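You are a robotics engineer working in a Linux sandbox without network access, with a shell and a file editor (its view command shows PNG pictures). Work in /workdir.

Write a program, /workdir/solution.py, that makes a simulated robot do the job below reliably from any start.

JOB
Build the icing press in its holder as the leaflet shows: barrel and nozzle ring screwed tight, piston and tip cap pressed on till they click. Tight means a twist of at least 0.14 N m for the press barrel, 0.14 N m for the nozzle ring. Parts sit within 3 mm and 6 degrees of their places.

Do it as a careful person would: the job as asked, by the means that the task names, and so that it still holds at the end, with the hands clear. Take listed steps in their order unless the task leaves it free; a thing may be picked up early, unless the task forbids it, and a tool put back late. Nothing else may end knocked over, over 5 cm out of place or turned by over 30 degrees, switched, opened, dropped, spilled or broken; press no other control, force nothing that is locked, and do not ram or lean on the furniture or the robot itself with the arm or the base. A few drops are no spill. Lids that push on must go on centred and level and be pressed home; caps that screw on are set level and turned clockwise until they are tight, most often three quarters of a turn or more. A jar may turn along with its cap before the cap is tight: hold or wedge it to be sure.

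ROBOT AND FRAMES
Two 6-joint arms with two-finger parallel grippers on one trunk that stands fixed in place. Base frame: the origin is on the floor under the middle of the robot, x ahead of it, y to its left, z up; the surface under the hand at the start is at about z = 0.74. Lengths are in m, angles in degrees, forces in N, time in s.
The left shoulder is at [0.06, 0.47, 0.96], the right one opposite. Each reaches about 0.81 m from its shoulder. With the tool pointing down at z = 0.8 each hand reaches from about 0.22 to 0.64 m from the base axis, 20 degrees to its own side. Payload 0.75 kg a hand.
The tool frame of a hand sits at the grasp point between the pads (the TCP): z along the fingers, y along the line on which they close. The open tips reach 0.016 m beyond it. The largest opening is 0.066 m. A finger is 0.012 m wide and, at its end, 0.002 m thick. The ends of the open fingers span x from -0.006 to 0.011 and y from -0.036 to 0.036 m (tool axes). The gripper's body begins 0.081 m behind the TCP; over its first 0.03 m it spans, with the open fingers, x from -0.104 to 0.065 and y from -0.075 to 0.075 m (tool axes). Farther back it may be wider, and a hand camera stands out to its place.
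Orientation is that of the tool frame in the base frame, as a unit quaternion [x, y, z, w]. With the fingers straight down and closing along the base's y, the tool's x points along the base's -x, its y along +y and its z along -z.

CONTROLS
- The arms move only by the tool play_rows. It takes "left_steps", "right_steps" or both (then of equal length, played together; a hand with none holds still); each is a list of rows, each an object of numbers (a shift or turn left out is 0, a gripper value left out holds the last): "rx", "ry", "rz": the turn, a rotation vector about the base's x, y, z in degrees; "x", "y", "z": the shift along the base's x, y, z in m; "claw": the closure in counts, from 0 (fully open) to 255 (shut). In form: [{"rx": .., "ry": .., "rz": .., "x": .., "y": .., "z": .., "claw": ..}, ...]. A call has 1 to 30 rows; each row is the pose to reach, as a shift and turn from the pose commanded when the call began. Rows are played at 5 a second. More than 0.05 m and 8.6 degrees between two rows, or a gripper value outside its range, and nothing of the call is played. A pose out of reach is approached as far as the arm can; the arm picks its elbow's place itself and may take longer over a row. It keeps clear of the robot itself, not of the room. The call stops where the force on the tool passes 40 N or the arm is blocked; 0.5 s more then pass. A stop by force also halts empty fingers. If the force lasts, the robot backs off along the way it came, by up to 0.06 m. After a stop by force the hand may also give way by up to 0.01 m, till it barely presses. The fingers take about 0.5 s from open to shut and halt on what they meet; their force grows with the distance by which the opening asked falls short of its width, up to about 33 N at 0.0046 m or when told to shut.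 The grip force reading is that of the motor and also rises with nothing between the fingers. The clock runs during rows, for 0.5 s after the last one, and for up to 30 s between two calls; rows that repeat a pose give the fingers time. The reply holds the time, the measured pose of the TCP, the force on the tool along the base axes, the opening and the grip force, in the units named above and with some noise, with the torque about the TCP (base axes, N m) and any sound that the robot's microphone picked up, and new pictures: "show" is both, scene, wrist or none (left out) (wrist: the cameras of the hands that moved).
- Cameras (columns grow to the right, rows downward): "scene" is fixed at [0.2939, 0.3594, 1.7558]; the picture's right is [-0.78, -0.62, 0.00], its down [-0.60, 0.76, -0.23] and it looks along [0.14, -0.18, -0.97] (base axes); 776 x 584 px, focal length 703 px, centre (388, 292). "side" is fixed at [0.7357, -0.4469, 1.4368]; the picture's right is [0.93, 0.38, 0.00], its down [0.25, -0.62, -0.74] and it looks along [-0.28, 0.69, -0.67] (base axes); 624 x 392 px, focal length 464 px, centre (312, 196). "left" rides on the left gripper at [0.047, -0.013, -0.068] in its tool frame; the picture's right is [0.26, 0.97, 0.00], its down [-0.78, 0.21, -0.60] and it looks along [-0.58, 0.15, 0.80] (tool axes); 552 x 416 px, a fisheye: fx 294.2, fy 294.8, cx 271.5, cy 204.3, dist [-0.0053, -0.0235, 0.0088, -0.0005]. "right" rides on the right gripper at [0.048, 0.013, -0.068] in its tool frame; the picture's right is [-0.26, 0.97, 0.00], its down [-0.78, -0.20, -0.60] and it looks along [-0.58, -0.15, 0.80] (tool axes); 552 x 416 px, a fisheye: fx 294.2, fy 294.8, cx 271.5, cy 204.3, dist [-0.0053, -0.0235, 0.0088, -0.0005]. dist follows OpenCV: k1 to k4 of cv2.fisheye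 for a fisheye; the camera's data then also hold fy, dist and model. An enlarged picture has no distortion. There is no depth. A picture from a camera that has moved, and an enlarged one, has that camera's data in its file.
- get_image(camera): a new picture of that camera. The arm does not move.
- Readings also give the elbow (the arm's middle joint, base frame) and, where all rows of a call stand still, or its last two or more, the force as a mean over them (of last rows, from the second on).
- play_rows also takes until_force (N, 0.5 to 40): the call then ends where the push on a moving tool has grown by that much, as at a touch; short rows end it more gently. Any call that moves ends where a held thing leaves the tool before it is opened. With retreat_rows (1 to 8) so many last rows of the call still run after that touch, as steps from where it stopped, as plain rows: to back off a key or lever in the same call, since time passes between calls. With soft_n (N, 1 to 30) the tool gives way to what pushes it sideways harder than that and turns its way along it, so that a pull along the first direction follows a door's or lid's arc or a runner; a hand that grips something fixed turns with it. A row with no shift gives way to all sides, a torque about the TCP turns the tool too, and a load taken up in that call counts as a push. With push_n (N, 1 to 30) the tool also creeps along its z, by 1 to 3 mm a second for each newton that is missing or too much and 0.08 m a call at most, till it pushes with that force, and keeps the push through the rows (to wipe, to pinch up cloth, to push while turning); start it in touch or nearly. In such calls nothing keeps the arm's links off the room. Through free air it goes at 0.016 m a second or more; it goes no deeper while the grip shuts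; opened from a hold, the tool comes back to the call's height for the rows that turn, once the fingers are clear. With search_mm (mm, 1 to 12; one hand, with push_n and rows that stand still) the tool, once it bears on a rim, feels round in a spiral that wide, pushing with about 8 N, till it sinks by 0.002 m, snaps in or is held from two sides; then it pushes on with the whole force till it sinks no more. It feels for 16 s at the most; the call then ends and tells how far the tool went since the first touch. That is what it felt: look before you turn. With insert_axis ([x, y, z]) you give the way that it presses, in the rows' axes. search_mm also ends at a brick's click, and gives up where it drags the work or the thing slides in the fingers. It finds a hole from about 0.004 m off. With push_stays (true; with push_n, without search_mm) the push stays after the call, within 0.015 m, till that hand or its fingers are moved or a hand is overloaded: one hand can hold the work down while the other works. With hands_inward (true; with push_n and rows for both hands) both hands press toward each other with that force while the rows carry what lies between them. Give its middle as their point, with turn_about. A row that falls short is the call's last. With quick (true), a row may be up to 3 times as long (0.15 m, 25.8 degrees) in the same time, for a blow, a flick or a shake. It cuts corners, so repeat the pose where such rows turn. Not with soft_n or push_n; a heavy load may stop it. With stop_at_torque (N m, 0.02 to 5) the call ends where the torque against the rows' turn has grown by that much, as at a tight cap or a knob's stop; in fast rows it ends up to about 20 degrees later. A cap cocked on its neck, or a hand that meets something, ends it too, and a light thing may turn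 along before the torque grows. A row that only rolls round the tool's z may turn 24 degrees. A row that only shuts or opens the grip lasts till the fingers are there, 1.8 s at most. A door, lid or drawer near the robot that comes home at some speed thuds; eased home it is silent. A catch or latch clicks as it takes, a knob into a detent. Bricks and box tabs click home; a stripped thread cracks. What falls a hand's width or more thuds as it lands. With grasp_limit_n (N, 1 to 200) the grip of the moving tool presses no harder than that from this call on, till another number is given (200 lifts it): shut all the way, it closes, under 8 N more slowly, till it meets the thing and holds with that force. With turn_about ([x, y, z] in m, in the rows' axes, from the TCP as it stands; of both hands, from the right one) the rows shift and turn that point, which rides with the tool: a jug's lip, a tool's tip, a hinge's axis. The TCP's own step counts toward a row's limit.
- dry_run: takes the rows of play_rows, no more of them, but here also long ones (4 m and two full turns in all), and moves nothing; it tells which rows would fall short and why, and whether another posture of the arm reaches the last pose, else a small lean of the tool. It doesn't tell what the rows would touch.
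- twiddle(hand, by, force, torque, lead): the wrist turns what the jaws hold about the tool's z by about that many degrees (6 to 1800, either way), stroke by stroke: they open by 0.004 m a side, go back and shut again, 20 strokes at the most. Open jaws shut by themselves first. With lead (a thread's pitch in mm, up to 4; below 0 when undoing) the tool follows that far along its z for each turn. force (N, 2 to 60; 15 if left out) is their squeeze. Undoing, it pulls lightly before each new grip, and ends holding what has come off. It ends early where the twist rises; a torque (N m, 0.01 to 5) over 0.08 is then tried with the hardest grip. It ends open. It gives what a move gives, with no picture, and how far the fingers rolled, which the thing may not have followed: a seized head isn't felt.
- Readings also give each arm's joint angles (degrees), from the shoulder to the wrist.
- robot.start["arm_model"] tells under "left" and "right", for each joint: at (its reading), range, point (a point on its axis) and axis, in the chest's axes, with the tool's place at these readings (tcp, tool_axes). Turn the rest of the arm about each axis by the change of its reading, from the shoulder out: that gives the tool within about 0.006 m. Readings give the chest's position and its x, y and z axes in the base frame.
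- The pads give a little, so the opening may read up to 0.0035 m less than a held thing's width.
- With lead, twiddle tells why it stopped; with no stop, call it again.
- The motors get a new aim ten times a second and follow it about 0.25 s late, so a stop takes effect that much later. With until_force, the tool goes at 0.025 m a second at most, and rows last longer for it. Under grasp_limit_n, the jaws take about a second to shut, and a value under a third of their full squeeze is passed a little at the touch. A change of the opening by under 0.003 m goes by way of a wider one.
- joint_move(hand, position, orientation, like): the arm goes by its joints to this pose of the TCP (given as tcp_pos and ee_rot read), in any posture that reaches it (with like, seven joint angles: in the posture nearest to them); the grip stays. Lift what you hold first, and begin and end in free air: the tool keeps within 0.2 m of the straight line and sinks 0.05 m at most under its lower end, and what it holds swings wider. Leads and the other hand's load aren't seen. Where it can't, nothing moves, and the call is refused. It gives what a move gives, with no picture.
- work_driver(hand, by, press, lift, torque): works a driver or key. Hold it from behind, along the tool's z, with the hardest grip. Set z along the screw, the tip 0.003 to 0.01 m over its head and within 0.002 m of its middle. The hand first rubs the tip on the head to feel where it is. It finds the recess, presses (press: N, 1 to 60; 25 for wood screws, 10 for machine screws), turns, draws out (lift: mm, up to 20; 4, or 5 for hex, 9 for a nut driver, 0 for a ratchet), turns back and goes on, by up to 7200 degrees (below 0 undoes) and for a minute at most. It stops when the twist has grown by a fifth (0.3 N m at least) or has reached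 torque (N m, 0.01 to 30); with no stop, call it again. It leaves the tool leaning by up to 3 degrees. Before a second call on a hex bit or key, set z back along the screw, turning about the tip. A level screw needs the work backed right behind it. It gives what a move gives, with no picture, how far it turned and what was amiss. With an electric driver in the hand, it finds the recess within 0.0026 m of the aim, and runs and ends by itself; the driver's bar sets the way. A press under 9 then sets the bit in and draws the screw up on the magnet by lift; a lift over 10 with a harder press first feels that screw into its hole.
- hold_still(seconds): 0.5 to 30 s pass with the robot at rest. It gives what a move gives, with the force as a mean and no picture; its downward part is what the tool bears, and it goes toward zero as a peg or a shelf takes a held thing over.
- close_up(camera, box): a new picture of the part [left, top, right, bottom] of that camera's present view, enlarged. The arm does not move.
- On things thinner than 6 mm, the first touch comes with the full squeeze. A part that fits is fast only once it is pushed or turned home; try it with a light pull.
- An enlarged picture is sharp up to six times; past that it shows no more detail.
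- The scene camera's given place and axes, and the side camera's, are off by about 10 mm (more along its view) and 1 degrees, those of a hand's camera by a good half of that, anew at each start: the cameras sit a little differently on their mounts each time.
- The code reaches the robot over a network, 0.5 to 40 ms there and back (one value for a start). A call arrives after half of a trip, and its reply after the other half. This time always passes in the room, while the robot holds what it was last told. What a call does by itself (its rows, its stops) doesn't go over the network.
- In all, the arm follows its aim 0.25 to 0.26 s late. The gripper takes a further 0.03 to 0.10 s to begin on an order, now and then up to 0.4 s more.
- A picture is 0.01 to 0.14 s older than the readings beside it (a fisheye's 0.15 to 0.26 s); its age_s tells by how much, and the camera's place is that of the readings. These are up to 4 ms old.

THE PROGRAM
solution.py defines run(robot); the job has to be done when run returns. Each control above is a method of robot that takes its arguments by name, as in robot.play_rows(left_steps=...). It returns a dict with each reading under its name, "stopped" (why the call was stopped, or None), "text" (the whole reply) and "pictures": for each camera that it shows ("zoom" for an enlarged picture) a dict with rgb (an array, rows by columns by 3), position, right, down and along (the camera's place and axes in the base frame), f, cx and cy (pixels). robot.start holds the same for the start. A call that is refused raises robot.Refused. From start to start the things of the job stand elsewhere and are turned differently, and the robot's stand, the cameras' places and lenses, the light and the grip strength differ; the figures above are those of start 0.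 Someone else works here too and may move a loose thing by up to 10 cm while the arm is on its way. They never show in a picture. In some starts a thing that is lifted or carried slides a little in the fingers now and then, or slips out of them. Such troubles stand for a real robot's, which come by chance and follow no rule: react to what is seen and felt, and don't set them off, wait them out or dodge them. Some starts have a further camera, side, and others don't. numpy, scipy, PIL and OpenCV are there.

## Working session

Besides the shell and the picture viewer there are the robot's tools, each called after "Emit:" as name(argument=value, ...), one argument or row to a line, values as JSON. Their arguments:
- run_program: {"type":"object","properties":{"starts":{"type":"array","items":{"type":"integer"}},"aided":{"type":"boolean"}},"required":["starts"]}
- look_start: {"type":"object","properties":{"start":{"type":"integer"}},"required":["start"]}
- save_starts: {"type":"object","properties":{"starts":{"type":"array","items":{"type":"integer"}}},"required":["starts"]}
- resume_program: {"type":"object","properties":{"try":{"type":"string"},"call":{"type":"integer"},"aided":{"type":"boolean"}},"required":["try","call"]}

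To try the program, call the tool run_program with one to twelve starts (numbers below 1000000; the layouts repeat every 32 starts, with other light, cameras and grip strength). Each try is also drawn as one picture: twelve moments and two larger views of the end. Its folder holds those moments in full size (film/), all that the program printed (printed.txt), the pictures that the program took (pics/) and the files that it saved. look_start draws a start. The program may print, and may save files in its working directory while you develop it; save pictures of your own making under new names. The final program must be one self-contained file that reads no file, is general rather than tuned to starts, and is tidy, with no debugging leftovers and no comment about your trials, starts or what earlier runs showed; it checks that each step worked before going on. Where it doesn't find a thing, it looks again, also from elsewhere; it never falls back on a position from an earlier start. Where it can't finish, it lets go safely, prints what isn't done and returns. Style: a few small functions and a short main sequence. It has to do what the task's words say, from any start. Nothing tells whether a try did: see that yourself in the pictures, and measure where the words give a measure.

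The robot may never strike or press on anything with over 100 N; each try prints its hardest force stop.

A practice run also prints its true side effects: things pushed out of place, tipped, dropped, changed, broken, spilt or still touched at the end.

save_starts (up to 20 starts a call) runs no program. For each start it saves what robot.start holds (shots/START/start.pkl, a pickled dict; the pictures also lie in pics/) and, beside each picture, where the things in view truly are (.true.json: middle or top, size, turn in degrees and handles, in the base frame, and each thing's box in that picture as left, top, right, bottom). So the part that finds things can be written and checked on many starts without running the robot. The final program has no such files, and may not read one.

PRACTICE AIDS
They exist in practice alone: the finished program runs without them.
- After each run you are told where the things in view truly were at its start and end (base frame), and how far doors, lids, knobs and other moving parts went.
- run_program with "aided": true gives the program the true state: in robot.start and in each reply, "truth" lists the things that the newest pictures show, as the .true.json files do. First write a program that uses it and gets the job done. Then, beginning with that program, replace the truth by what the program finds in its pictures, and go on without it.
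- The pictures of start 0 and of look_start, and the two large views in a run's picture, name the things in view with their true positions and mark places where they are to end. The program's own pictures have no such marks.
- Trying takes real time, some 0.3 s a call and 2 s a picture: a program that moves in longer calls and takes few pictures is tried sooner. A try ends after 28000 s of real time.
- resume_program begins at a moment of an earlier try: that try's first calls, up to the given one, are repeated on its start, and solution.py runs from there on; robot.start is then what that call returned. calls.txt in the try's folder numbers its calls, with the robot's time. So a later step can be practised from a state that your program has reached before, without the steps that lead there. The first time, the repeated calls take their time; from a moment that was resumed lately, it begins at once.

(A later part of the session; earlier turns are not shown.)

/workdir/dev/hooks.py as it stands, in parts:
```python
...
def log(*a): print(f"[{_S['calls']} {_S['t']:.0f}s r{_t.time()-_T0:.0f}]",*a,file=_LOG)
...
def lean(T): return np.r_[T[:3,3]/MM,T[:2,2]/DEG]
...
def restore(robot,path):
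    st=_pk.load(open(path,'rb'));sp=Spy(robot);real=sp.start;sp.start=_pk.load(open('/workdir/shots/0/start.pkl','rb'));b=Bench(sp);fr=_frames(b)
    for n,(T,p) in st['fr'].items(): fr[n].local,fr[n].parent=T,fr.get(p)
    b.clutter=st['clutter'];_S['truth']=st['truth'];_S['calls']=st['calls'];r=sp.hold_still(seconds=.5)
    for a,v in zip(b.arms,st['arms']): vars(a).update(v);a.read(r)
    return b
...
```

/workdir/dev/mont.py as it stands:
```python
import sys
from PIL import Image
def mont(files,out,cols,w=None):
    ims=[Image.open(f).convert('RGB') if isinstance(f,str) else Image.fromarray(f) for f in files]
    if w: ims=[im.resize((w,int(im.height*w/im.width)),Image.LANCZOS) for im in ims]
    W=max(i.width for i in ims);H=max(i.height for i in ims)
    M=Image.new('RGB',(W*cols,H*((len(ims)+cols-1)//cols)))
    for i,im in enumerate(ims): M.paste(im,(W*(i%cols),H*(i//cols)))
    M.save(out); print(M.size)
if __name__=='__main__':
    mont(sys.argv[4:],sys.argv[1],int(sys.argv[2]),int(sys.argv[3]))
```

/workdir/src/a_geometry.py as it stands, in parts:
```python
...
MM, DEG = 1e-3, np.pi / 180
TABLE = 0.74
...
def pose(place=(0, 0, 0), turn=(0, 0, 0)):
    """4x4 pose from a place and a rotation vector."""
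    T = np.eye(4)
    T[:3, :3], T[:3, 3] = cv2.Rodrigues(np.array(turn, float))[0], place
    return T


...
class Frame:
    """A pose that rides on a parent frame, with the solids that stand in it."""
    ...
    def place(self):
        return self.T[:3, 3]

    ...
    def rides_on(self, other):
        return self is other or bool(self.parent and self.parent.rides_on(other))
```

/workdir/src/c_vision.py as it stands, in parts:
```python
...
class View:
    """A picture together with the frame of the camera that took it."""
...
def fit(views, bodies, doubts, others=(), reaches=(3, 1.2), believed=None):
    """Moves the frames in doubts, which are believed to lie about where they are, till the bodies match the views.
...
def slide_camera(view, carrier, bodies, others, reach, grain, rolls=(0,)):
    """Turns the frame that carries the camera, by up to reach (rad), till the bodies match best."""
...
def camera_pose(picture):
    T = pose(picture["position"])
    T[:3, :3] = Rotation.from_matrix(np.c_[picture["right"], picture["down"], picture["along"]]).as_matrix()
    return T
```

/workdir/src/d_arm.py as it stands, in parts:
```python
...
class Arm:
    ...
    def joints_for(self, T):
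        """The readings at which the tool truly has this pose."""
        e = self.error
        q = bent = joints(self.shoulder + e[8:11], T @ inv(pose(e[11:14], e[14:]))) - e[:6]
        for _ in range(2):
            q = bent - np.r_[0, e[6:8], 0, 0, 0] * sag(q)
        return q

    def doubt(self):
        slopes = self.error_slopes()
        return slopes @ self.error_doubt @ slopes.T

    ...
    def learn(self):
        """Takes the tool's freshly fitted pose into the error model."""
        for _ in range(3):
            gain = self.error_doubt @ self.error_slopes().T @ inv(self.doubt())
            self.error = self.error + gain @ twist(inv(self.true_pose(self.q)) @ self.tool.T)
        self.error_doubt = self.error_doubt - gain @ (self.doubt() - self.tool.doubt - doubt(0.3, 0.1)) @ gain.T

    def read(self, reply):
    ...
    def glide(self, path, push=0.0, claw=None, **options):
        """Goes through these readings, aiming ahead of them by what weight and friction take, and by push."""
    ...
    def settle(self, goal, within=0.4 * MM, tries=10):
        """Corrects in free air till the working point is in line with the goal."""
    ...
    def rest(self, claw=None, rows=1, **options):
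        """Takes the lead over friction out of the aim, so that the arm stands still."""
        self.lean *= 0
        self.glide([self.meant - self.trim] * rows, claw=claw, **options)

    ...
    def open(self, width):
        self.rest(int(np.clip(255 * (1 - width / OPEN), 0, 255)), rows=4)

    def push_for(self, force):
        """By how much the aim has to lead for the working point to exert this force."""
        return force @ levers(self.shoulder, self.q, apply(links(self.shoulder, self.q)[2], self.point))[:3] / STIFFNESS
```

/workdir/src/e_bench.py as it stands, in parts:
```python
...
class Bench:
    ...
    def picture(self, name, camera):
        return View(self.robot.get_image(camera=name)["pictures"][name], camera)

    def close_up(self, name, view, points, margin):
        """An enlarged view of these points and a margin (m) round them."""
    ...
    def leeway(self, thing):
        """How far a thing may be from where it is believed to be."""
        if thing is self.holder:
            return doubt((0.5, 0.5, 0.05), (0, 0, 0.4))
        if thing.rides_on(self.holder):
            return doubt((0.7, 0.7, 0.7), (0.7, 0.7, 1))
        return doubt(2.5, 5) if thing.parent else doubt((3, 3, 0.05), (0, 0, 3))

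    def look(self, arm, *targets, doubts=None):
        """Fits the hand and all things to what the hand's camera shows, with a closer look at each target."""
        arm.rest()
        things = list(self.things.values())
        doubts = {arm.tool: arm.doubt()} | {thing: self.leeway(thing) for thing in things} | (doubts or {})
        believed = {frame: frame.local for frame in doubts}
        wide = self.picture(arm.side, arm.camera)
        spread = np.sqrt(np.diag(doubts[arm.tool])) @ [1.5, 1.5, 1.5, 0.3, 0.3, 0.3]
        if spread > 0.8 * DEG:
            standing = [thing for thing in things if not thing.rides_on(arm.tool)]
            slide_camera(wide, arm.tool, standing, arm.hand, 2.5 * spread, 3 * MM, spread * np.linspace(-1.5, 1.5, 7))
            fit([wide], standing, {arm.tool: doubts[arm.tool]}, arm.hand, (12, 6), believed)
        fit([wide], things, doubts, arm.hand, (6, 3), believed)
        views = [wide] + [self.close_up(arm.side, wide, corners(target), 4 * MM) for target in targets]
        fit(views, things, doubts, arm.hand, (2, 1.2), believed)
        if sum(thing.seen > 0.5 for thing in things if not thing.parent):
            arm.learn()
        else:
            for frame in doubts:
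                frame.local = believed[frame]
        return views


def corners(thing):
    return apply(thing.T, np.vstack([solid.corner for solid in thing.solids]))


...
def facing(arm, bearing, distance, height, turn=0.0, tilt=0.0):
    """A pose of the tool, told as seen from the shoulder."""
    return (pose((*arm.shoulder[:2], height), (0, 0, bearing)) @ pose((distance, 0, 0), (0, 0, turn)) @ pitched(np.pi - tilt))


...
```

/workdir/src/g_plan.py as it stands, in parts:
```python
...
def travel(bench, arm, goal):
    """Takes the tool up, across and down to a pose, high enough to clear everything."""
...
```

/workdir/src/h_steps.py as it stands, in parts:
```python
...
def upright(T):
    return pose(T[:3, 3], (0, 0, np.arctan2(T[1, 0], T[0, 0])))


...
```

```bash
cd /workdir && python - <<'E'
s=open('src/e_bench.py').read()
a=s.index("    def look(");b=s.index("def corners(")
s=s[:a]+'''    def look(self, arm, *targets, doubts=None):
        """Fits the hand and all things to what the hand's camera shows, with a closer look at each target."""
        arm.rest()
        things = list(self.things.values())
        wide = self.picture(arm.side, arm.camera)
        doubts = {arm.tool: arm.doubt()} | {thing: self.leeway(thing) for thing in things} | (doubts or {})
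        believed = {frame: frame.local for frame in doubts}
        spread = np.sqrt(np.diag(doubts[arm.tool])) @ [1.5, 1.5, 1.5, 0.3, 0.3, 0.3]
        if spread > 0.8 * DEG:
            standing = [thing for thing in things if not thing.rides_on(arm.tool)]
            slide_camera(wide, arm.tool, standing, arm.hand, 2.5 * spread, 3 * MM, spread * np.linspace(-1.5, 1.5, 7))
            fit([wide], standing, {arm.tool: doubts[arm.tool]}, arm.hand, (12, 6), believed)
        views = [wide] + [self.close_up(arm.side, wide, corners(target), 5 * MM) for target in targets]
        fit([wide], things, doubts, arm.hand, (6, 3), believed)
        fit(views, things, doubts, arm.hand, (2, 1.2), believed)
        if sum(thing.seen > 0.5 for thing in things if not thing.parent):
            arm.learn()
        else:
            for frame in doubts:
                frame.local = believed[frame]
        return views


'''+s[b:]
s=s.replace('''        return View(self.robot.get_image(camera=name)["pictures"][name], camera)
''','''        reply = self.robot.get_image(camera=name)
        return View(reply["pictures"][name], camera)
''')
open('src/e_bench.py','w').write(s)
E
cat > dev/x3.py <<'E'
def run(robot):
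    b=restore(robot,'/workdir/runs/012_start14/ck363.pkl');a=b.arms[0];a.meant=a.q;th=b.things['barrel'];seal=b.things['seal']
    log(list(robot.get_image(camera='left')))
    a.point=th.local[:3,3];H=upright(th.T);H[:3,3]=0
    def goal(off,z): return pose(np.r_[seal.place[:2]+off,TABLE+z*MM])@H@inv(th.local)
    a.settle(goal(0,140),1*MM);b.look(a,th,seal)
    rng=np.random.default_rng(1)
    for i in range(24):
        off=rng.normal(size=2)*1.0*MM;z=133
        a.settle(goal(off,z),.8*MM,5);o=[]
        while z>122:
            z-=2;g=goal(off,z);a.glide([a.joints_for(g)]);o.append(np.r_[(th.place-seal.place)[:2]/MM,(th.place[2]-TABLE)/MM,a.force[2]])
            if a.force[2]>7 or o[-1][2]<126: break
        log('IN ' if o[-1][2]<128.5 else 'out',*o[:2],*o[-2:])
    a.settle(goal(0,134),1*MM);b.look(a,th,seal)
E
./mk dev/x3.py
```

```text
(no output)
```

Emit:
resume_program(
  try="012_start14",
  call=363,
  aided=true,
)

```text
start 14: the program ran to its end; ended at 492 s after 174 calls; force stops 0; side effects: press barrel is still touched; picture: runs/015_start14/film.png
truly, at the start (base frame, m): press holder middle [0.375, 0.181, 0.774], turned 90.0 degrees; plunger middle [0.258, 0.291, 0.789], turned -3.0 degrees; winged press head middle [0.411, 0.024, 0.75], turned -21.0 degrees; piston seal middle [0.53, 0.297, 0.744], turned -21.0 degrees; star nozzle middle [0.554, -0.122, 0.76], turned 29.0 degrees; piston middle [0.615, 0.196, 0.75], turned 78.0 degrees; press barrel middle [0.496, 0.411, 0.793], turned 2.0 degrees; nozzle ring middle [0.417, 0.412, 0.749], turned -72.0 degrees; tip cap middle [0.495, 0.195, 0.75], turned 27.0 degrees; lid middle [0.58, 0.71, 0.828], turned -90.0 degrees; cake tin middle [0.57, -0.31,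 0.777], turned -90.0 degrees; biscuit tin middle [0.58, 0.71, 0.782], turned -90.0 degrees
truly, at the end (base frame, m): press holder middle [0.375, 0.181, 0.774], turned 90.0 degrees; plunger middle [0.376, 0.18, 0.813], turned -1.0 degrees; winged press head middle [0.376, 0.18, 0.806], turned 90.0 degrees; piston seal middle [0.376, 0.18, 0.866], turned -15.0 degrees; star nozzle middle [0.554, -0.122, 0.76], turned 29.0 degrees; piston middle [0.376, 0.18, 0.863], turned -63.0 degrees; press barrel middle [0.376, 0.182, 0.928], turned -34.0 degrees; nozzle ring middle [0.417, 0.412, 0.749], turned -72.0 degrees; tip cap middle [0.495, 0.195, 0.75], turned 27.0 degrees; press leaflet middle [0.779, 0.129, 0.873], turned -94.0 degrees; cake tin middle [0.57, -0.31, 0.777], turned -90.0 degrees
```

```bash
cd /workdir; cut -d']' -f2- $(ls -d runs/* | tail -1)/log.txt
```

```text
 ['stopped', 'text', 'taken', 'truth', 'pictures']
 look1 l w47.5 barrel 0.91/655 [1.0 0.7 140.5 0.1 -0.2] inhand [4.1 -0.5 88.4 -0.1 0.3] TRUE [1.0 1.0] z140 tilt0 | seal 0.00/0 [0.5 0.6 123.0 0.9 -0.9] TRUE [1.0 0.0] z122 tilt0 
 out [-0.3 0.7 132.8 -0.6] [-0.5 1.1 130.9 2.0] [0.3 -0.1 130.8 5.9] [1.8 -1.0 130.0 8.5]
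 out [-0.2 -2.2 132.0 0.6] [0.5 -2.5 130.8 2.7] [1.0 -2.7 130.7 4.6] [2.0 -3.3 130.5 7.4]
 out [1.2 0.9 132.1 0.9] [1.3 0.9 131.1 1.6] [2.3 0.1 130.4 4.2] [2.7 -0.6 130.0 9.2]
 out [0.9 1.0 130.5 -0.9] [1.1 0.9 130.3 3.8] [1.1 0.9 130.3 3.8] [2.3 -1.0 130.2 8.5]
 out [-1.4 1.2 130.4 0.5] [-1.0 0.8 130.2 3.1] [-1.0 0.8 130.2 3.1] [0.2 -0.8 130.0 8.8]
 out [0.3 1.5 131.1 -0.1] [0.7 1.2 130.1 2.6] [0.9 0.9 130.0 6.9] [1.2 -0.2 130.1 9.4]
 out [-0.5 -0.4 131.1 0.7] [-0.8 -0.6 130.0 2.9] [0.6 -1.9 129.9 6.6] [1.5 -2.8 129.8 11.7]
 out [0.2 1.2 132.9 0.1] [1.0 0.6 130.1 3.7] [1.1 0.1 130.0 6.2] [1.7 -0.8 130.0 8.7]
 out [0.5 -0.8 131.4 0.5] [0.6 -0.7 130.2 4.8] [0.6 -0.9 130.2 6.7] [0.8 -1.2 130.1 8.0]
 out [-1.4 -1.5 130.2 0.8] [-0.9 -2.0 129.8 4.7] [-1.1 -1.7 129.8 6.7] [-0.4 -2.4 129.7 8.7]
 out [-0.7 0.1 131.2 0.4] [0.9 -1.5 129.8 6.3] [0.9 -1.5 129.8 6.3] [0.9 -1.5 129.8 9.0]
 out [1.9 0.9 130.8 0.1] [2.8 -0.3 130.1 4.7] [3.0 -0.6 130.0 6.1] [4.2 -1.9 129.7 12.3]
 out [-3.0 -1.1 131.9 -0.4] [-2.7 -2.1 130.2 2.0] [-2.7 -2.1 130.2 2.0] [-1.7 -3.2 130.0 7.8]
 out [1.6 -0.2 130.8 0.7] [2.1 -0.8 129.9 4.0] [2.4 -1.4 129.8 5.3] [2.5 -1.4 129.8 7.1]
 out [-0.6 1.1 131.5 -0.3] [0.4 0.2 130.2 0.6] [1.5 -1.0 130.0 6.1] [1.6 -2.1 129.8 8.2]
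 out [1.9 -1.1 130.2 -0.7] [3.3 -2.1 129.9 6.7] [3.3 -2.1 129.9 6.7] [3.5 -2.3 129.9 7.5]
 out [-0.2 2.7 130.1 2.6] [0.4 2.3 130.1 3.6] [0.4 2.3 130.1 3.6] [0.7 1.7 129.9 8.6]
 out [2.2 1.3 130.2 3.1] [2.6 0.7 129.7 6.0] [2.6 0.7 129.7 6.0] [2.7 0.3 129.6 8.2]
 out [-0.1 -2.9 131.9 1.1] [0.2 -3.5 129.7 5.6] [-0.1 -3.2 129.7 5.8] [0.9 -3.9 129.7 8.3]
 out [-0.0 0.2 133.1 1.2] [0.0 -0.3 129.9 3.2] [0.5 -1.1 129.9 5.5] [1.3 -2.2 130.1 10.2]
 out [-1.9 -0.4 130.3 1.0] [-1.2 -0.9 130.1 2.0] [-0.6 -1.9 129.8 5.6] [0.2 -2.6 129.7 10.8]
 out [0.5 -0.3 130.1 2.3] [0.8 -0.7 129.9 7.5] [0.5 -0.3 130.1 2.3] [0.8 -0.7 129.9 7.5]
 out [1.4 -0.4 131.0 0.5] [2.5 -1.6 130.0 5.5] [2.5 -1.6 130.0 5.5] [2.6 -1.9 130.0 8.5]
 out [-0.5 0.0 131.4 -0.5] [0.5 -1.2 129.8 8.1] [-0.5 0.0 131.4 -0.5] [0.5 -1.2 129.8 8.1]
 look2 l w46.4 barrel 0.91/649 [-1.0 2.4 135.5 0.9 -1.3] inhand [6.1 -0.1 87.3 -1.4 0.1] TRUE [1.0 1.0] z134 tilt1 | seal 0.00/0 [0.5 0.6 123.0 0.9 -0.9] TRUE [1.0 -1.0] z122 tilt0 
```

```bash
cd /workdir && cat > dev/x3.py <<'E'
def run(robot):
    b=restore(robot,'/workdir/runs/012_start14/ck363.pkl');a=b.arms[0];a.meant=a.q;th=b.things['barrel'];seal=b.things['seal'];r=b.arms[1];r.meant=r.q
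    a.point=th.local[:3,3];H=upright(th.T);H[:3,3]=0
    def goal(off,z): return pose(np.r_[seal.place[:2]+off,TABLE+z*MM])@H@inv(th.local)
    way=seal.place-r.shoulder
    travel(b,r,facing(r,np.arctan2(way[1],way[0]),norm(way[:2])-.075,.815,0,38*DEG))
    b.look(r,seal,doubts={a.tool:doubt(2,.5)});log(lean(th.T)-lean(seal.T))
    a.settle(goal(0,160),1*MM);a.rest();b.look(r,th,doubts={a.tool:doubt(2,.5)})
    a.settle(goal(0,132),.6*MM);a.rest();b.look(r,seal,doubts={a.tool:doubt(2,.5)});log(lean(th.T)-lean(seal.T))
    o=robot.play_rows(left_steps=[{}]*10,push_n=12,search_mm=3);log(o['text'][-700:]);a.read(o);log(th.place/MM,a.force)
    b.look(r,seal,doubts={a.tool:doubt(2,.5)})
E
./mk dev/x3.py
```

```text
(no output)
```

Emit:
resume_program(
  try="012_start14",
  call=363,
  aided=true,
)

```text
start 14: the program crashed; ended at 392 s after 9 calls; force stops 1, the hardest at 40 N; side effects: press barrel is still touched; picture: runs/016_start14/film.png
truly, at the start (base frame, m): press holder middle [0.375, 0.181, 0.774], turned 90.0 degrees; plunger middle [0.258, 0.291, 0.789], turned -3.0 degrees; winged press head middle [0.411, 0.024, 0.75], turned -21.0 degrees; piston seal middle [0.53, 0.297, 0.744], turned -21.0 degrees; star nozzle middle [0.554, -0.122, 0.76], turned 29.0 degrees; piston middle [0.615, 0.196, 0.75], turned 78.0 degrees; press barrel middle [0.496, 0.411, 0.793], turned 2.0 degrees; nozzle ring middle [0.417, 0.412, 0.749], turned -72.0 degrees; tip cap middle [0.495, 0.195, 0.75], turned 27.0 degrees; lid middle [0.58, 0.71, 0.828], turned -90.0 degrees; cake tin middle [0.57, -0.31, 0.777], turned -90.0 degrees; biscuit tin middle [0.58, 0.71, 0.782], turned -90.0 degrees
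truly, at the end (base frame, m): press holder middle [0.375, 0.181, 0.774], turned 90.0 degrees; plunger middle [0.373, 0.188, 0.819], turned -3.0 degrees; winged press head middle [0.374, 0.187, 0.811], turned 90.0 degrees; piston seal middle [0.37, 0.197, 0.872], turned -14.0 degrees; star nozzle middle [0.554, -0.122, 0.76], turned 29.0 degrees; piston middle [0.37, 0.196, 0.869], turned -65.0 degrees; press barrel middle [0.369, 0.197, 0.901], turned -35.0 degrees; nozzle ring middle [0.417, 0.412, 0.749], turned -72.0 degrees; tip cap middle [0.495, 0.195, 0.75], turned 27.0 degrees; press leaflet middle [0.779, 0.129, 0.873], turned -94.0 degrees
Traceback (most recent call last):
  File "solution.py", line 1001, in run
    a.settle(goal(0,160),1*MM);a.rest();b.look(r,th,doubts={a.tool:doubt(2,.5)})
    ~~~~~~~~^^^^^^^^^^^^^^^^^^
  File "solution.py", line 589, in settle
    self.glide([self.joints_for(goal)])
    ~~~~~~~~~~^^^^^^^^^^^^^^^^^^^^^^^^^
  File "solution.py", line 575, in glide
    self.play([q for a, b in zip(aims, aims[1:]) for q in np.linspace(a, b, 2 + int(stride(a, b)))[1:]], claw, **options)
    ~~~~~~~~~^^^^^^^^^^^^^^^^^^^^^^^^^^^^^^^^^^^^^^^^^^^^^^^^^^^^^^^^^^^^^^^^^^^^^^^^^^^^^^^^^^^^^^^^^^^^^^^^^^^^^^^^^^^^
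  File "solution.py", line 948, in w
    r=f(*a,**k); after(r,*a,**k); return r
  File "solution.py", line 564, in play
    self.read(self.robot.play_rows(**{f"{self.side}_steps": rows}, **options))
    ~~~~~~~~~^^^^^^^^^^^^^^^^^^^^^^^^^^^^^^^^^^^^^^^^^^^^^^^^^^^^^^^^^^^^^^^^^
  File "solution.py", line 546, in read
    raise Setback(f"the {self.side} arm stopped: {reply['stopped']}")
<run_path>.Setback: the left arm stopped: stopped in row 1 (left hand): the force on the tool passed its limit at 40 N (the readings are from after the stop) (hand on the other arm); the commanded pose is now the measured one
```

```bash
cd /workdir && d=$(ls -d runs/* | tail -1); cut -c1-400 $d/log.txt; python dev/mont.py view/a.png 2 800 $d/dbg/{1,2}.jpg
```

```text
[370 388s r38] look1 r w66.1 seal 0.57/46 [-3.3 1.6 122.2 -1.8 -0.2] TRUE [-2.0 14.0] z122 tilt8 plu0.2 hea0.3 pis0.2 bar0.3 rin0.3
[370 388s r38] [0.7 -1.5 7.3 3.5 -0.8]
[372 392s r44] REPLY {'stopped': 'stopped in row 1 (left hand): the force on the tool passed its limit at 40 N (the readings are from after the stop) (hand on the other arm); the commanded pose is now the measured one', 'stops so far': '1, the hardest at 40 N', 'stopped in row 1 (left hand)': 'the force on the tool passed its limit at 40 N (the readings are from after the stop) (hand on the other Traceback (most recent call last):
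  File "/workdir/dev/mont.py", line 11, in <module>
    mont(sys.argv[4:],sys.argv[1],int(sys.argv[2]),int(sys.argv[3]))
    ~~~~^^^^^^^^^^^^^^^^^^^^^^^^^^^^^^^^^^^^^^^^^^^^^^^^^^^^^^^^^^^^
  File "/workdir/dev/mont.py", line 4, in mont
    ims=[Image.open(f).convert('RGB') if isinstance(f,str) else Image.fromarray(f) for f in files]
         ~~~~~~~~~~^^^
    fp = builtins.open(filename, "rb")
FileNotFoundError: [Errno 2] No such file or directory: 'runs/016_start14/dbg/2.jpg'
```

View /workdir/view/a.png

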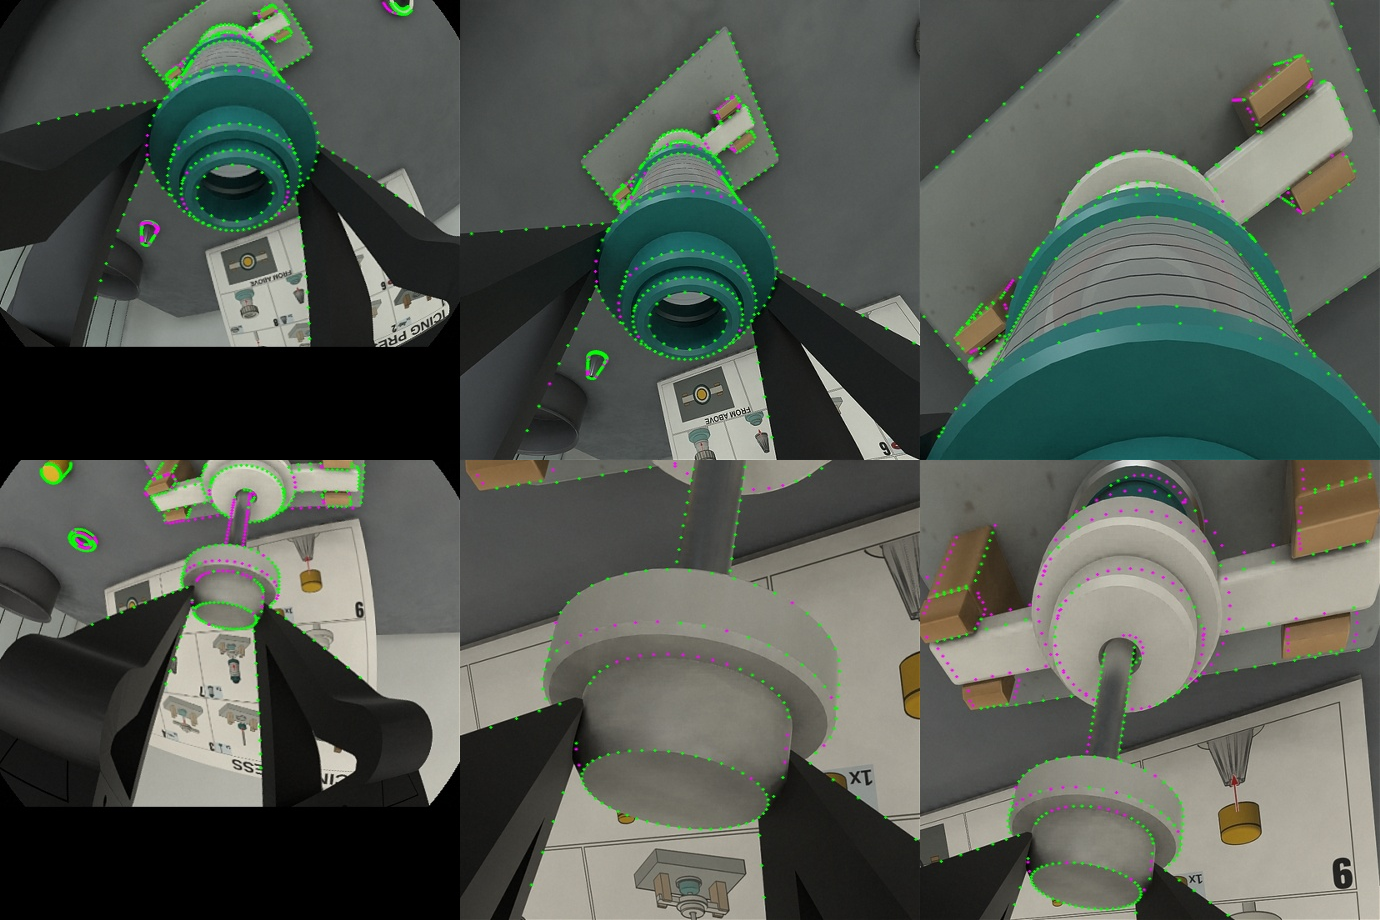

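```bash
cd /workdir && cat > dev/x3.py <<'E'
def run(robot):
    b=restore(robot,'/workdir/runs/012_start14/ck363.pkl');a=b.arms[0];a.meant=a.q;th=b.things['barrel'];seal=b.things['seal']
    a.point=th.local[:3,3];H=upright(th.T);H[:3,3]=0
    def goal(off,z): return pose(np.r_[seal.place[:2]+off,TABLE+z*MM])@H@inv(th.local)
    p=robot.get_image(camera='side')['pictures']['side'];v=View(p,Frame(camera_pose(p)));ims=[]
    def snap(): ims.append(b.close_up('side',v,corners(seal),.03).rgb)
    off=np.array([-.3,-1.2])*MM
    a.settle(goal(off,133),.5*MM,20);snap()
    g=goal(off,130)
    for F in (0,3,6,9,12,15,18,21,24):
        a.glide([a.joints_for(g)],a.push_for(np.array([0,0,-F])));log(F,(th.place-seal.place)/MM,a.force,a.torque*100)
        if th.place[2]<TABLE+.127: break
    snap();cv2.imwrite('z.png',np.hstack(ims)[...,::-1])
    if th.place[2]>TABLE+.127:
        a.settle(goal(off,131),.8*MM)
        o=robot.play_rows(left_steps=[{}]*10,push_n=12,search_mm=3);log(o['text'][-500:]);a.read(o);log(th.place/MM,a.force)
    else:
        for z in range(124,64,-3):
            g=goal(off,z);a.glide([a.joints_for(g)]);log(z,(th.place-b.holder.place)/MM,a.force,a.torque*100)
            if a.force[2]>10: break
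E
./mk dev/x3.py
```

```text
(no output)
```

Emit:
resume_program(
  try="012_start14",
  call=363,
  aided=true,
)

```text
start 14: the program ran to its end; ended at 398 s after 40 calls; force stops 0; side effects: press barrel is still touched; picture: runs/017_start14/film.png
truly, at the start (base frame, m): press holder middle [0.375, 0.181, 0.774], turned 90.0 degrees; plunger middle [0.258, 0.291, 0.789], turned -3.0 degrees; winged press head middle [0.411, 0.024, 0.75], turned -21.0 degrees; piston seal middle [0.53, 0.297, 0.744], turned -21.0 degrees; star nozzle middle [0.554, -0.122, 0.76], turned 29.0 degrees; piston middle [0.615, 0.196, 0.75], turned 78.0 degrees; press barrel middle [0.496, 0.411, 0.793], turned 2.0 degrees; nozzle ring middle [0.417, 0.412, 0.749], turned -72.0 degrees; tip cap middle [0.495, 0.195, 0.75], turned 27.0 degrees; lid middle [0.58, 0.71, 0.828], turned -90.0 degrees; cake tin middle [0.57, -0.31, 0.777], turned -90.0 degrees; biscuit tin middle [0.58, 0.71, 0.782], turned -90.0 degrees
truly, at the end (base frame, m): press holder middle [0.375, 0.181, 0.774], turned 90.0 degrees; plunger middle [0.375, 0.182, 0.813], turned -2.0 degrees; winged press head middle [0.375, 0.182, 0.806], turned 90.0 degrees; piston seal middle [0.375, 0.182, 0.866], turned -16.0 degrees; star nozzle middle [0.554, -0.122, 0.76], turned 29.0 degrees; piston middle [0.375, 0.182, 0.863], turned -64.0 degrees; press barrel middle [0.376, 0.183, 0.87], turned -35.0 degrees; nozzle ring middle [0.417, 0.412, 0.749], turned -72.0 degrees; tip cap middle [0.495, 0.195, 0.75], turned 27.0 degrees; press leaflet middle [0.779, 0.129, 0.873], turned -94.0 degrees; cake tin middle [0.57, -0.31, 0.777], turned -90.0 degrees
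```

```bash
cd /workdir && d=$(ls -d runs/* | tail -1); cut -c1-400 $d/log.txt; cp $d/z.png view/a.png
```

```text
[381 383s r18] 0 [-0.3 -1.4 7.4] [-0.3 -0.3 1.2] [4.0 3.0 6.0]
[382 384s r20] 3 [0.2 -0.3 5.4] [-0.2 0.1 3.4] [5.0 2.0 4.0]
[383 385s r21] 6 [-0.9 1.1 -0.2] [0.9 -0.7 0.2] [-4.0 -2.0 -1.0]
[385 386s r24] 124 [0.6 0.9 120.7] [0.8 -2.3 -0.6] [-1.0 2.0 4.0]
[386 386s r25] 121 [0.3 0.9 119.2] [1.0 -1.1 -0.2] [0.0 2.0 1.0]
[387 387s r27] 118 [1.0 0.7 117.0] [0.3 -0.6 0.4] [-1.0 -1.0 5.0]
[388 388s r29] 115 [0.4 0.8 115.2] [1.5 -0.4 1.0] [-1.0 3.0 3.0]
[389 388s r30] 112 [0.8 0.7 113.0] [0.8 -0.2 1.1] [-1.0 4.0 0.0]
[390 389s r32] 109 [0.4 0.9 109.4] [-0.2 -0.2 1.0] [0.0 3.0 0.0]
[391 390s r33] 106 [0.4 1.2 105.7] [0.4 -0.6 0.3] [6.0 1.0 -3.0]
[392 390s r35] 103 [0.7 1.0 104.0] [0.8 -0.4 0.8] [1.0 1.0 3.0]
[393 391s r37] 100 [0.8 0.8 100.3] [0.0 -0.6 0.7] [3.0 3.0 -4.0]
[394 392s r38] 97 [1.2 0.9 97.4] [0.9 -0.5 0.0] [2.0 6.0 -6.0]
[395 393s r39] 94 [0.9 0.9 93.0] [0.3 -0.9 0.3] [1.0 3.0 2.0]
[396 393s r41] 91 [0.5 1.4 90.3] [-0.6 -0.1 0.0] [4.0 -1.0 -5.0]
[397 394s r42] 88 [0.9 1.1 87.8] [0.7 0.3 -0.8] [3.0 1.0 -5.0]
[398 395s r43] 85 [1.2 0.9 84.2] [0.8 -0.9 0.5] [3.0 5.0 -6.0]
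[399 396s r44] 82 [1.4 0.7 81.5] [0.4 0.2 1.0] [1.0 2.0 -5.0]
[400 396s r45] 79 [1.3 0.6 78.3] [0.0 0.5 0.5] [3.0 0.0 -1.0]
[401 397s r46] 76 [1.9 0.4 77.0] [0.8 1.0 4.6] [1.0 5.0 -1.0]
[402 398s r48] 73 [2.9 -0.2 76.8] [0.1 0.6 10.8] [1.0 7.0 0.0]
```

View /workdir/view/a.png

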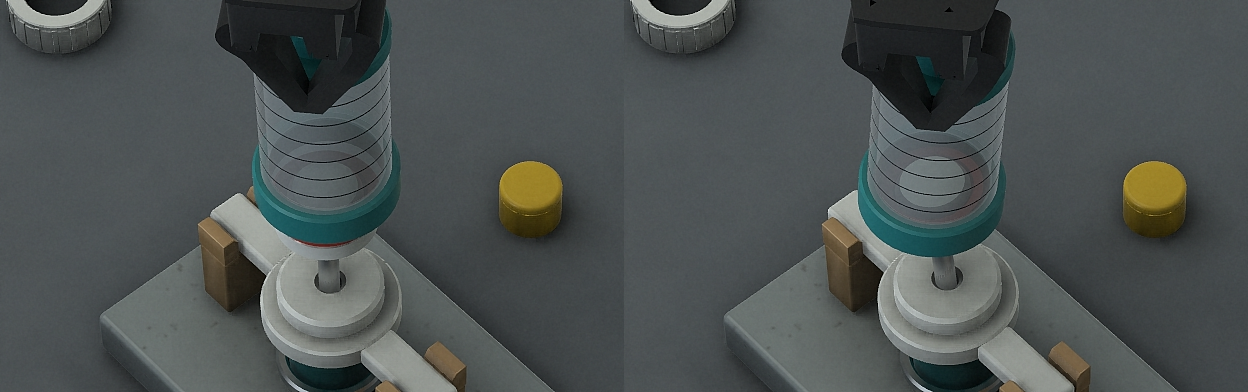

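```bash
cd /workdir && ls && ls src dev runs && wc -l src/*.py dev/*.py && cat mk && cat src/a_geometry.py src/b_things.py
```

```text
__pycache__
dev
mk
pics
runs
shots
solution.py
src
start0
view
dev:
ba.py
base0.py
dbg.py
dims.py
fr.py
hooks.py
k1.py
k2.py
kin0.py
layouts.py
m1.pkl
m1.py
m2.py
m3.pkl
m3.py
m4.py
m5.pkl
m5.py
m6.py
m7.py
m8.py
mont.py
mounts.pkl
reach.py
x1.py
x2.py
x3.py

runs:
003_start0
004_start10
005_start10
005_start5
005_start8
006_start10
006_start5
007_start10
008_start10
008_start19
008_start31
009_start10
010_start0
011_start0
012_start0
012_start10
012_start14
012_start16
012_start28
012_start8
013_start0
014_start5
015_start14
016_start14
017_start14

src:
a_geometry.py
b_things.py
c_vision.py
d_arm.py
e_bench.py
g_plan.py
h_steps.py
  173 src/a_geometry.py
   41 src/b_things.py
  212 src/c_vision.py
  184 src/d_arm.py
   91 src/e_bench.py
  128 src/g_plan.py
   85 src/h_steps.py
   55 dev/ba.py
   28 dev/base0.py
   23 dev/dbg.py
   30 dev/dims.py
    6 dev/fr.py
   79 dev/hooks.py
   22 dev/k1.py
   11 dev/k2.py
   35 dev/kin0.py
   15 dev/layouts.py
   18 dev/m1.py
   31 dev/m2.py
   18 dev/m3.py
   27 dev/m4.py
   17 dev/m5.py
   10 dev/m6.py
   13 dev/m7.py
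   23 dev/m8.py
   11 dev/mont.py
   16 dev/reach.py
   18 dev/x1.py
   16 dev/x2.py
   20 dev/x3.py
 1456 total
#!/bin/bash
# mk [extra files]: concatenates src + dev hooks + extras into solution.py
cd /workdir; cat src/*.py dev/hooks.py "$@" > solution.py; python -m py_compile solution.py
import itertools
from collections import namedtuple

import cv2
import numpy as np
from numpy.linalg import inv, norm
from scipy.linalg import block_diag
from scipy.spatial import ConvexHull
from scipy.spatial.transform import Rotation

MM, DEG = 1e-3, np.pi / 180
TABLE = 0.74


# ---------------------------------------------------------------- poses and solids

def pose(place=(0, 0, 0), turn=(0, 0, 0)):
    """4x4 pose from a place and a rotation vector."""
    T = np.eye(4)
    T[:3, :3], T[:3, 3] = cv2.Rodrigues(np.array(turn, float))[0], place
    return T


def twist(T):
    """Place and rotation vector of a pose."""
    return np.r_[T[:3, 3], Rotation.from_matrix(T[:3, :3]).as_rotvec()]


def up(height):
    return pose((0, 0, height))


def yawed(angle):
    return pose(turn=(0, 0, angle))


def pitched(angle):
    return pose(turn=(0, angle, 0))


def apply(T, points):
    return np.asarray(points, float) @ T[:3, :3].T + T[:3, 3]


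def unit(v):
    return v / (norm(v, axis=-1, keepdims=True) + 1e-12)


def dot(a, b):
    return (a * b).sum(-1)


def wrap(angle, period=2 * np.pi):
    return (angle + period / 2) % period - period / 2


def round_axis(radius, height, angles):
    return np.stack(np.broadcast_arrays(radius * np.cos(angles), radius * np.sin(angles), height), -1)


class Solid:
    """Samples along a solid's edges: corner, tangent, the two faces' normals, fillet, and whether it juts out.

    An edge whose fillet is given below 0 shows only where it lies on the outline.
    """

    def __init__(self, edges):
        columns = zip(*(np.broadcast_arrays(*edge) for edge in edges))
        self.corner, self.tangent, self.first, self.second, fillet, juts = map(np.vstack, columns)
        self.fillet, self.creased, self.juts = abs(fillet[:, :1]), fillet[:, 0] >= 0, juts[:, 0]
        self.middle = (self.corner.min(0) + self.corner.max(0)) / 2
        self.radius = norm(self.corner - self.middle, axis=1).max() + 3 * MM

    def contour(self, eye):
        """Rows of point, tangent, a point just outside, blur (0 on the outline) and whether it faces the eye."""
        ray, middle = self.corner - eye, self.first + self.second
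        facing = (dot(self.first, ray) < 0).astype(int) + (dot(self.second, ray) < 0)
        across = unit(np.cross(self.tangent, ray))
        side = np.where(dot(across, middle) < 0, -1, 1)[:, None]
        outward = np.where((facing == 1)[:, None], side * across, unit(middle * [1, 1, 0.6]))
        point = self.corner + self.fillet * (outward - middle / (1 + dot(self.first, self.second))[:, None])
        blur = (facing == 2) * (0.15 * MM + 0.25 * self.fillet[:, 0])
        shows = (facing == 1) & self.juts | (facing == 2) & self.creased
        return np.c_[point, side * self.tangent, self.corner + 0.25 * MM * outward, blur, shows]


class Lathe(Solid):
    """A solid of revolution. The profile (radius, height, fillet in mm) runs up the outside, then inward."""

    def __init__(self, *profile):
        profile = np.array(profile, float) * MM
        self.knots = profile[:, :2]
        self.steps = np.diff(self.knots, axis=0)
        self.normals = unit(self.steps[:, ::-1] * [1, -1])
        edges = []
        for (r, z, fillet), a, b in zip(profile[1:], self.normals, self.normals[1:]):
            phi = np.linspace(0, 2 * np.pi, 16 if r < 9 * MM else 48, endpoint=False)
            edges.append((round_axis(r, z, phi), round_axis(1, 0, phi + np.pi / 2), round_axis(*a, phi),
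                          round_axis(*b, phi), fillet, a[0] * b[1] > a[1] * b[0]))
        super().__init__(edges)
        self.wall = np.array([[*(knot + share * step), *normal]
                              for knot, step, normal in zip(self.knots, self.steps, self.normals) if normal[0] > 0.8
                              for share in np.linspace(0, 1, 2 + int(norm(step) / (2.3 * MM)))[1:-1]])

    def contour(self, eye):
        r, z, nr, nz = np.tile(self.wall, (2, 1)).T
        side = np.repeat([1, -1], len(self.wall))
        cosine = (nr * r + nz * (z - eye[2])) / (nr * norm(eye[:2]) + 1e-9)
        phi = np.arctan2(eye[1], eye[0]) + side * np.arccos(cosine.clip(-1, 1))
        point = round_axis(r, z, phi)
        limb = np.c_[point, -side[:, None] * round_axis(-nz, nr, phi), point + 0.25 * MM * round_axis(nr, nz, phi),
                     0 * r, abs(cosine) < 1]
        return np.vstack([super().contour(eye), limb])

    def hides(self, points, eye):
        """Whether the line from each point to the eye crosses the surface."""
        p, d = points[:, None], (eye - points)[:, None]
        (r, z), (dr, dz) = self.knots[:-1].T, self.steps.T + 1e-7
        base, slope = r * dz + dr * (p[..., 2] - z), dr * d[..., 2]
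        a = dz ** 2 * dot(d[..., :2], d[..., :2]) - slope ** 2
        b = dz ** 2 * dot(p[..., :2], d[..., :2]) - base * slope
        c = dz ** 2 * dot(p[..., :2], p[..., :2]) - base ** 2
        with np.errstate(all="ignore"):
            t = (-b + np.multiply.outer([1, -1], np.sqrt(b * b - a * c))) / a
            share = (p[..., 2] + t * d[..., 2] - z) / dz
        return ((t > 0) & (t < 1) & (share > 0) & (share < 1)).any((0, 2))


class Block(Solid):
    """A convex solid from its corners (mm)."""

    def __init__(self, corners, fillet=0.0):
        hull = ConvexHull(np.array(list(corners), float) * MM)
        self.planes, edges = hull.equations, []
        for (i, k), j in np.ndenumerate(hull.neighbors):
            first, second = self.planes[[i, j], :3]
            if i < j and first @ second < 0.985:
                a, b = hull.points[np.delete(hull.simplices[i], k)]
                count = 2 + int(1.9 * np.sqrt(norm(b - a) / MM) - 2.5)
                edges.append((np.linspace(a, b, max(count, 2))[1:-1], unit(b - a), first, second, fillet * MM, True))
        super().__init__(edges)

    def hides(self, points, eye):
        height = points @ self.planes[:, :3].T + self.planes[:, 3]
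        rate = (eye - points) @ self.planes[:, :3].T + 1e-12
        t = -height / rate
        return np.where(rate < 0, t, 0).max(1).clip(0) < np.where(rate > 0, t, 1).min(1).clip(None, 1)


def box(xs, ys, zs, fillet=0.0):
    return Block(itertools.product(xs, ys, zs), fillet)


class Frame:
    """A pose that rides on a parent frame, with the solids that stand in it."""

    def __init__(self, local, parent=None, solids=(), name=""):
        self.local, self.parent, self.solids, self.name = local, parent, solids, name
        self.doubt, self.in_sight, self.seen = None, 0, 0.0

    @property
    def T(self):
        return self.parent.T @ self.local if self.parent else self.local

    @property
    def place(self):
        return self.T[:3, 3]

    def put(self, T, parent=None):
        self.local, self.parent = inv(parent.T) @ T if parent else T, parent

    def rides_on(self, other):
        return self is other or bool(self.parent and self.parent.rides_on(other))


# ---------------------------------------------------------------- the things of the job

SOFT = -0.01
SOLIDS = {
    "holder": [box((-80, 80), (-55, 55), (1.9, 23.65), 2.8),
               Lathe((21.4, 23.7, 0), (21.4, 28.4, -0.5), (17.85, 28.4, -0.5), (17.85, 23.7, 0)),
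               *(box((44.05 * s, 60.05 * s), (-15.9, 15.9), (21, 55.85), 1.6) for s in (1, -1)),
               *(Block([(s * x, t * y, z) for x in (44.05, 60.05) for y, z in ((7.8, 54), (16.1, 54), (16.1, 68), (10.2, 68))], -1)
                 for s in (1, -1) for t in (1, -1))],
    "plunger": [Lathe((0, 0.9, 0), (17, 0.9, 0), (17, 16.2, 1.3), (4, 16.2, SOFT), (4, 95.5, SOFT), (2.8, 98, 0), (0, 98, 0))],
    "head": [Lathe((4.4, 1.1, 0), (27, 1.1, 0), (27, 9, 0), (26, 10, SOFT), (20.5, 10, SOFT), (20.5, 18.5, 0),
                   (19.1, 20, SOFT), (5.9, 20, SOFT), (4.4, 18.6, 0), (4.4, 1.1, 0)),
             box((-64, 64), (-8, 8), (0.5, 9), 1.9)],
    "piston": [Lathe((0, 1, 0), (19.55, 1, 0), (19.55, 8.1, 0), (13.55, 8.1, 0), (13.55, 16, SOFT), (12.05, 20, 0), (0, 20, 0))],
    "seal": [Lathe((14.3, 4, 0), (14.3, 1.2, 0), (20.3, 1.2, 0), (20.3, 6.8, 0), (19.1, 8, SOFT), (15.5, 8, SOFT),
                   (14.3, 6.8, 0), (14.3, 4, 0))],
    "barrel": [Lathe((0, 1.15, 0), (27, 1.15, 0), (27, 13.3, 0), (26, 14.4, SOFT), (23.95, 14.4, 0), (23.95, 83.4, SOFT),
                     (25, 83.4, 0), (25, 89.2, 0), (24.1, 90.1, SOFT), (16.5, 90.1, SOFT), (16.5, 101.2, 0),
                     (15.7, 102, SOFT), (12.55, 102, SOFT), (12.55, 105.2, 0), (11.7, 106, SOFT), (9.7, 106, SOFT),
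                     (8.9, 105.2, 0), (8.9, 90, SOFT), (0, 90, 0))],
    "nozzle": [Lathe((0, 0.75, 0), (16.25, 0.75, 0), (16.25, 3.8, 0.8), (14.3, 3.8, SOFT), (14.3, 11.2, SOFT),
                     (6.55, 40, SOFT), (0, 40, 0))],
    "ring": [Lathe((18, 0.95, 0), (22.1, 0.95, 0), (22.1, 18.05, 0.6), (14.8, 18.05, 0.5), (14.8, 15.85, 0),
                   (18, 15.85, SOFT), (18, 0.95, 0))],
    "cap": [Lathe((0, 0.9, 0), (13, 0.9, 0), (13, 19.9, 1.4), (0, 19.9, 0))],
}
HEIGHT = {name: max(solid.corner[:, 2].max() for solid in solids) for name, solids in SOLIDS.items()}

# In the leaflet's order: width and height at which the fingertips take it, what it sits on, how high, and how it is made fast.
Part = namedtuple("Part", "name width grip base seat fastening")
PARTS = {name: Part(name, width * MM, grip * MM, base, seat * MM, fastening) for name, width, grip, base, seat, fastening in (
    ("plunger", 8, 72, "holder", 24, None),
    ("head", 41, 12, "holder", 56, None),
    ("piston", 27, 10, "plunger", 88, "press"),
    ("seal", 40.6, 2, "piston", 8, None),
    ("barrel", 48, 72, "head", 10, "screw"),
    ("nozzle", 28.6, 5.5, "barrel", 102, None),
    ("ring", 44.2, 4, "barrel", 90, "screw"),
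    ("cap", 26, 4, "nozzle", 25, "press"))}
```

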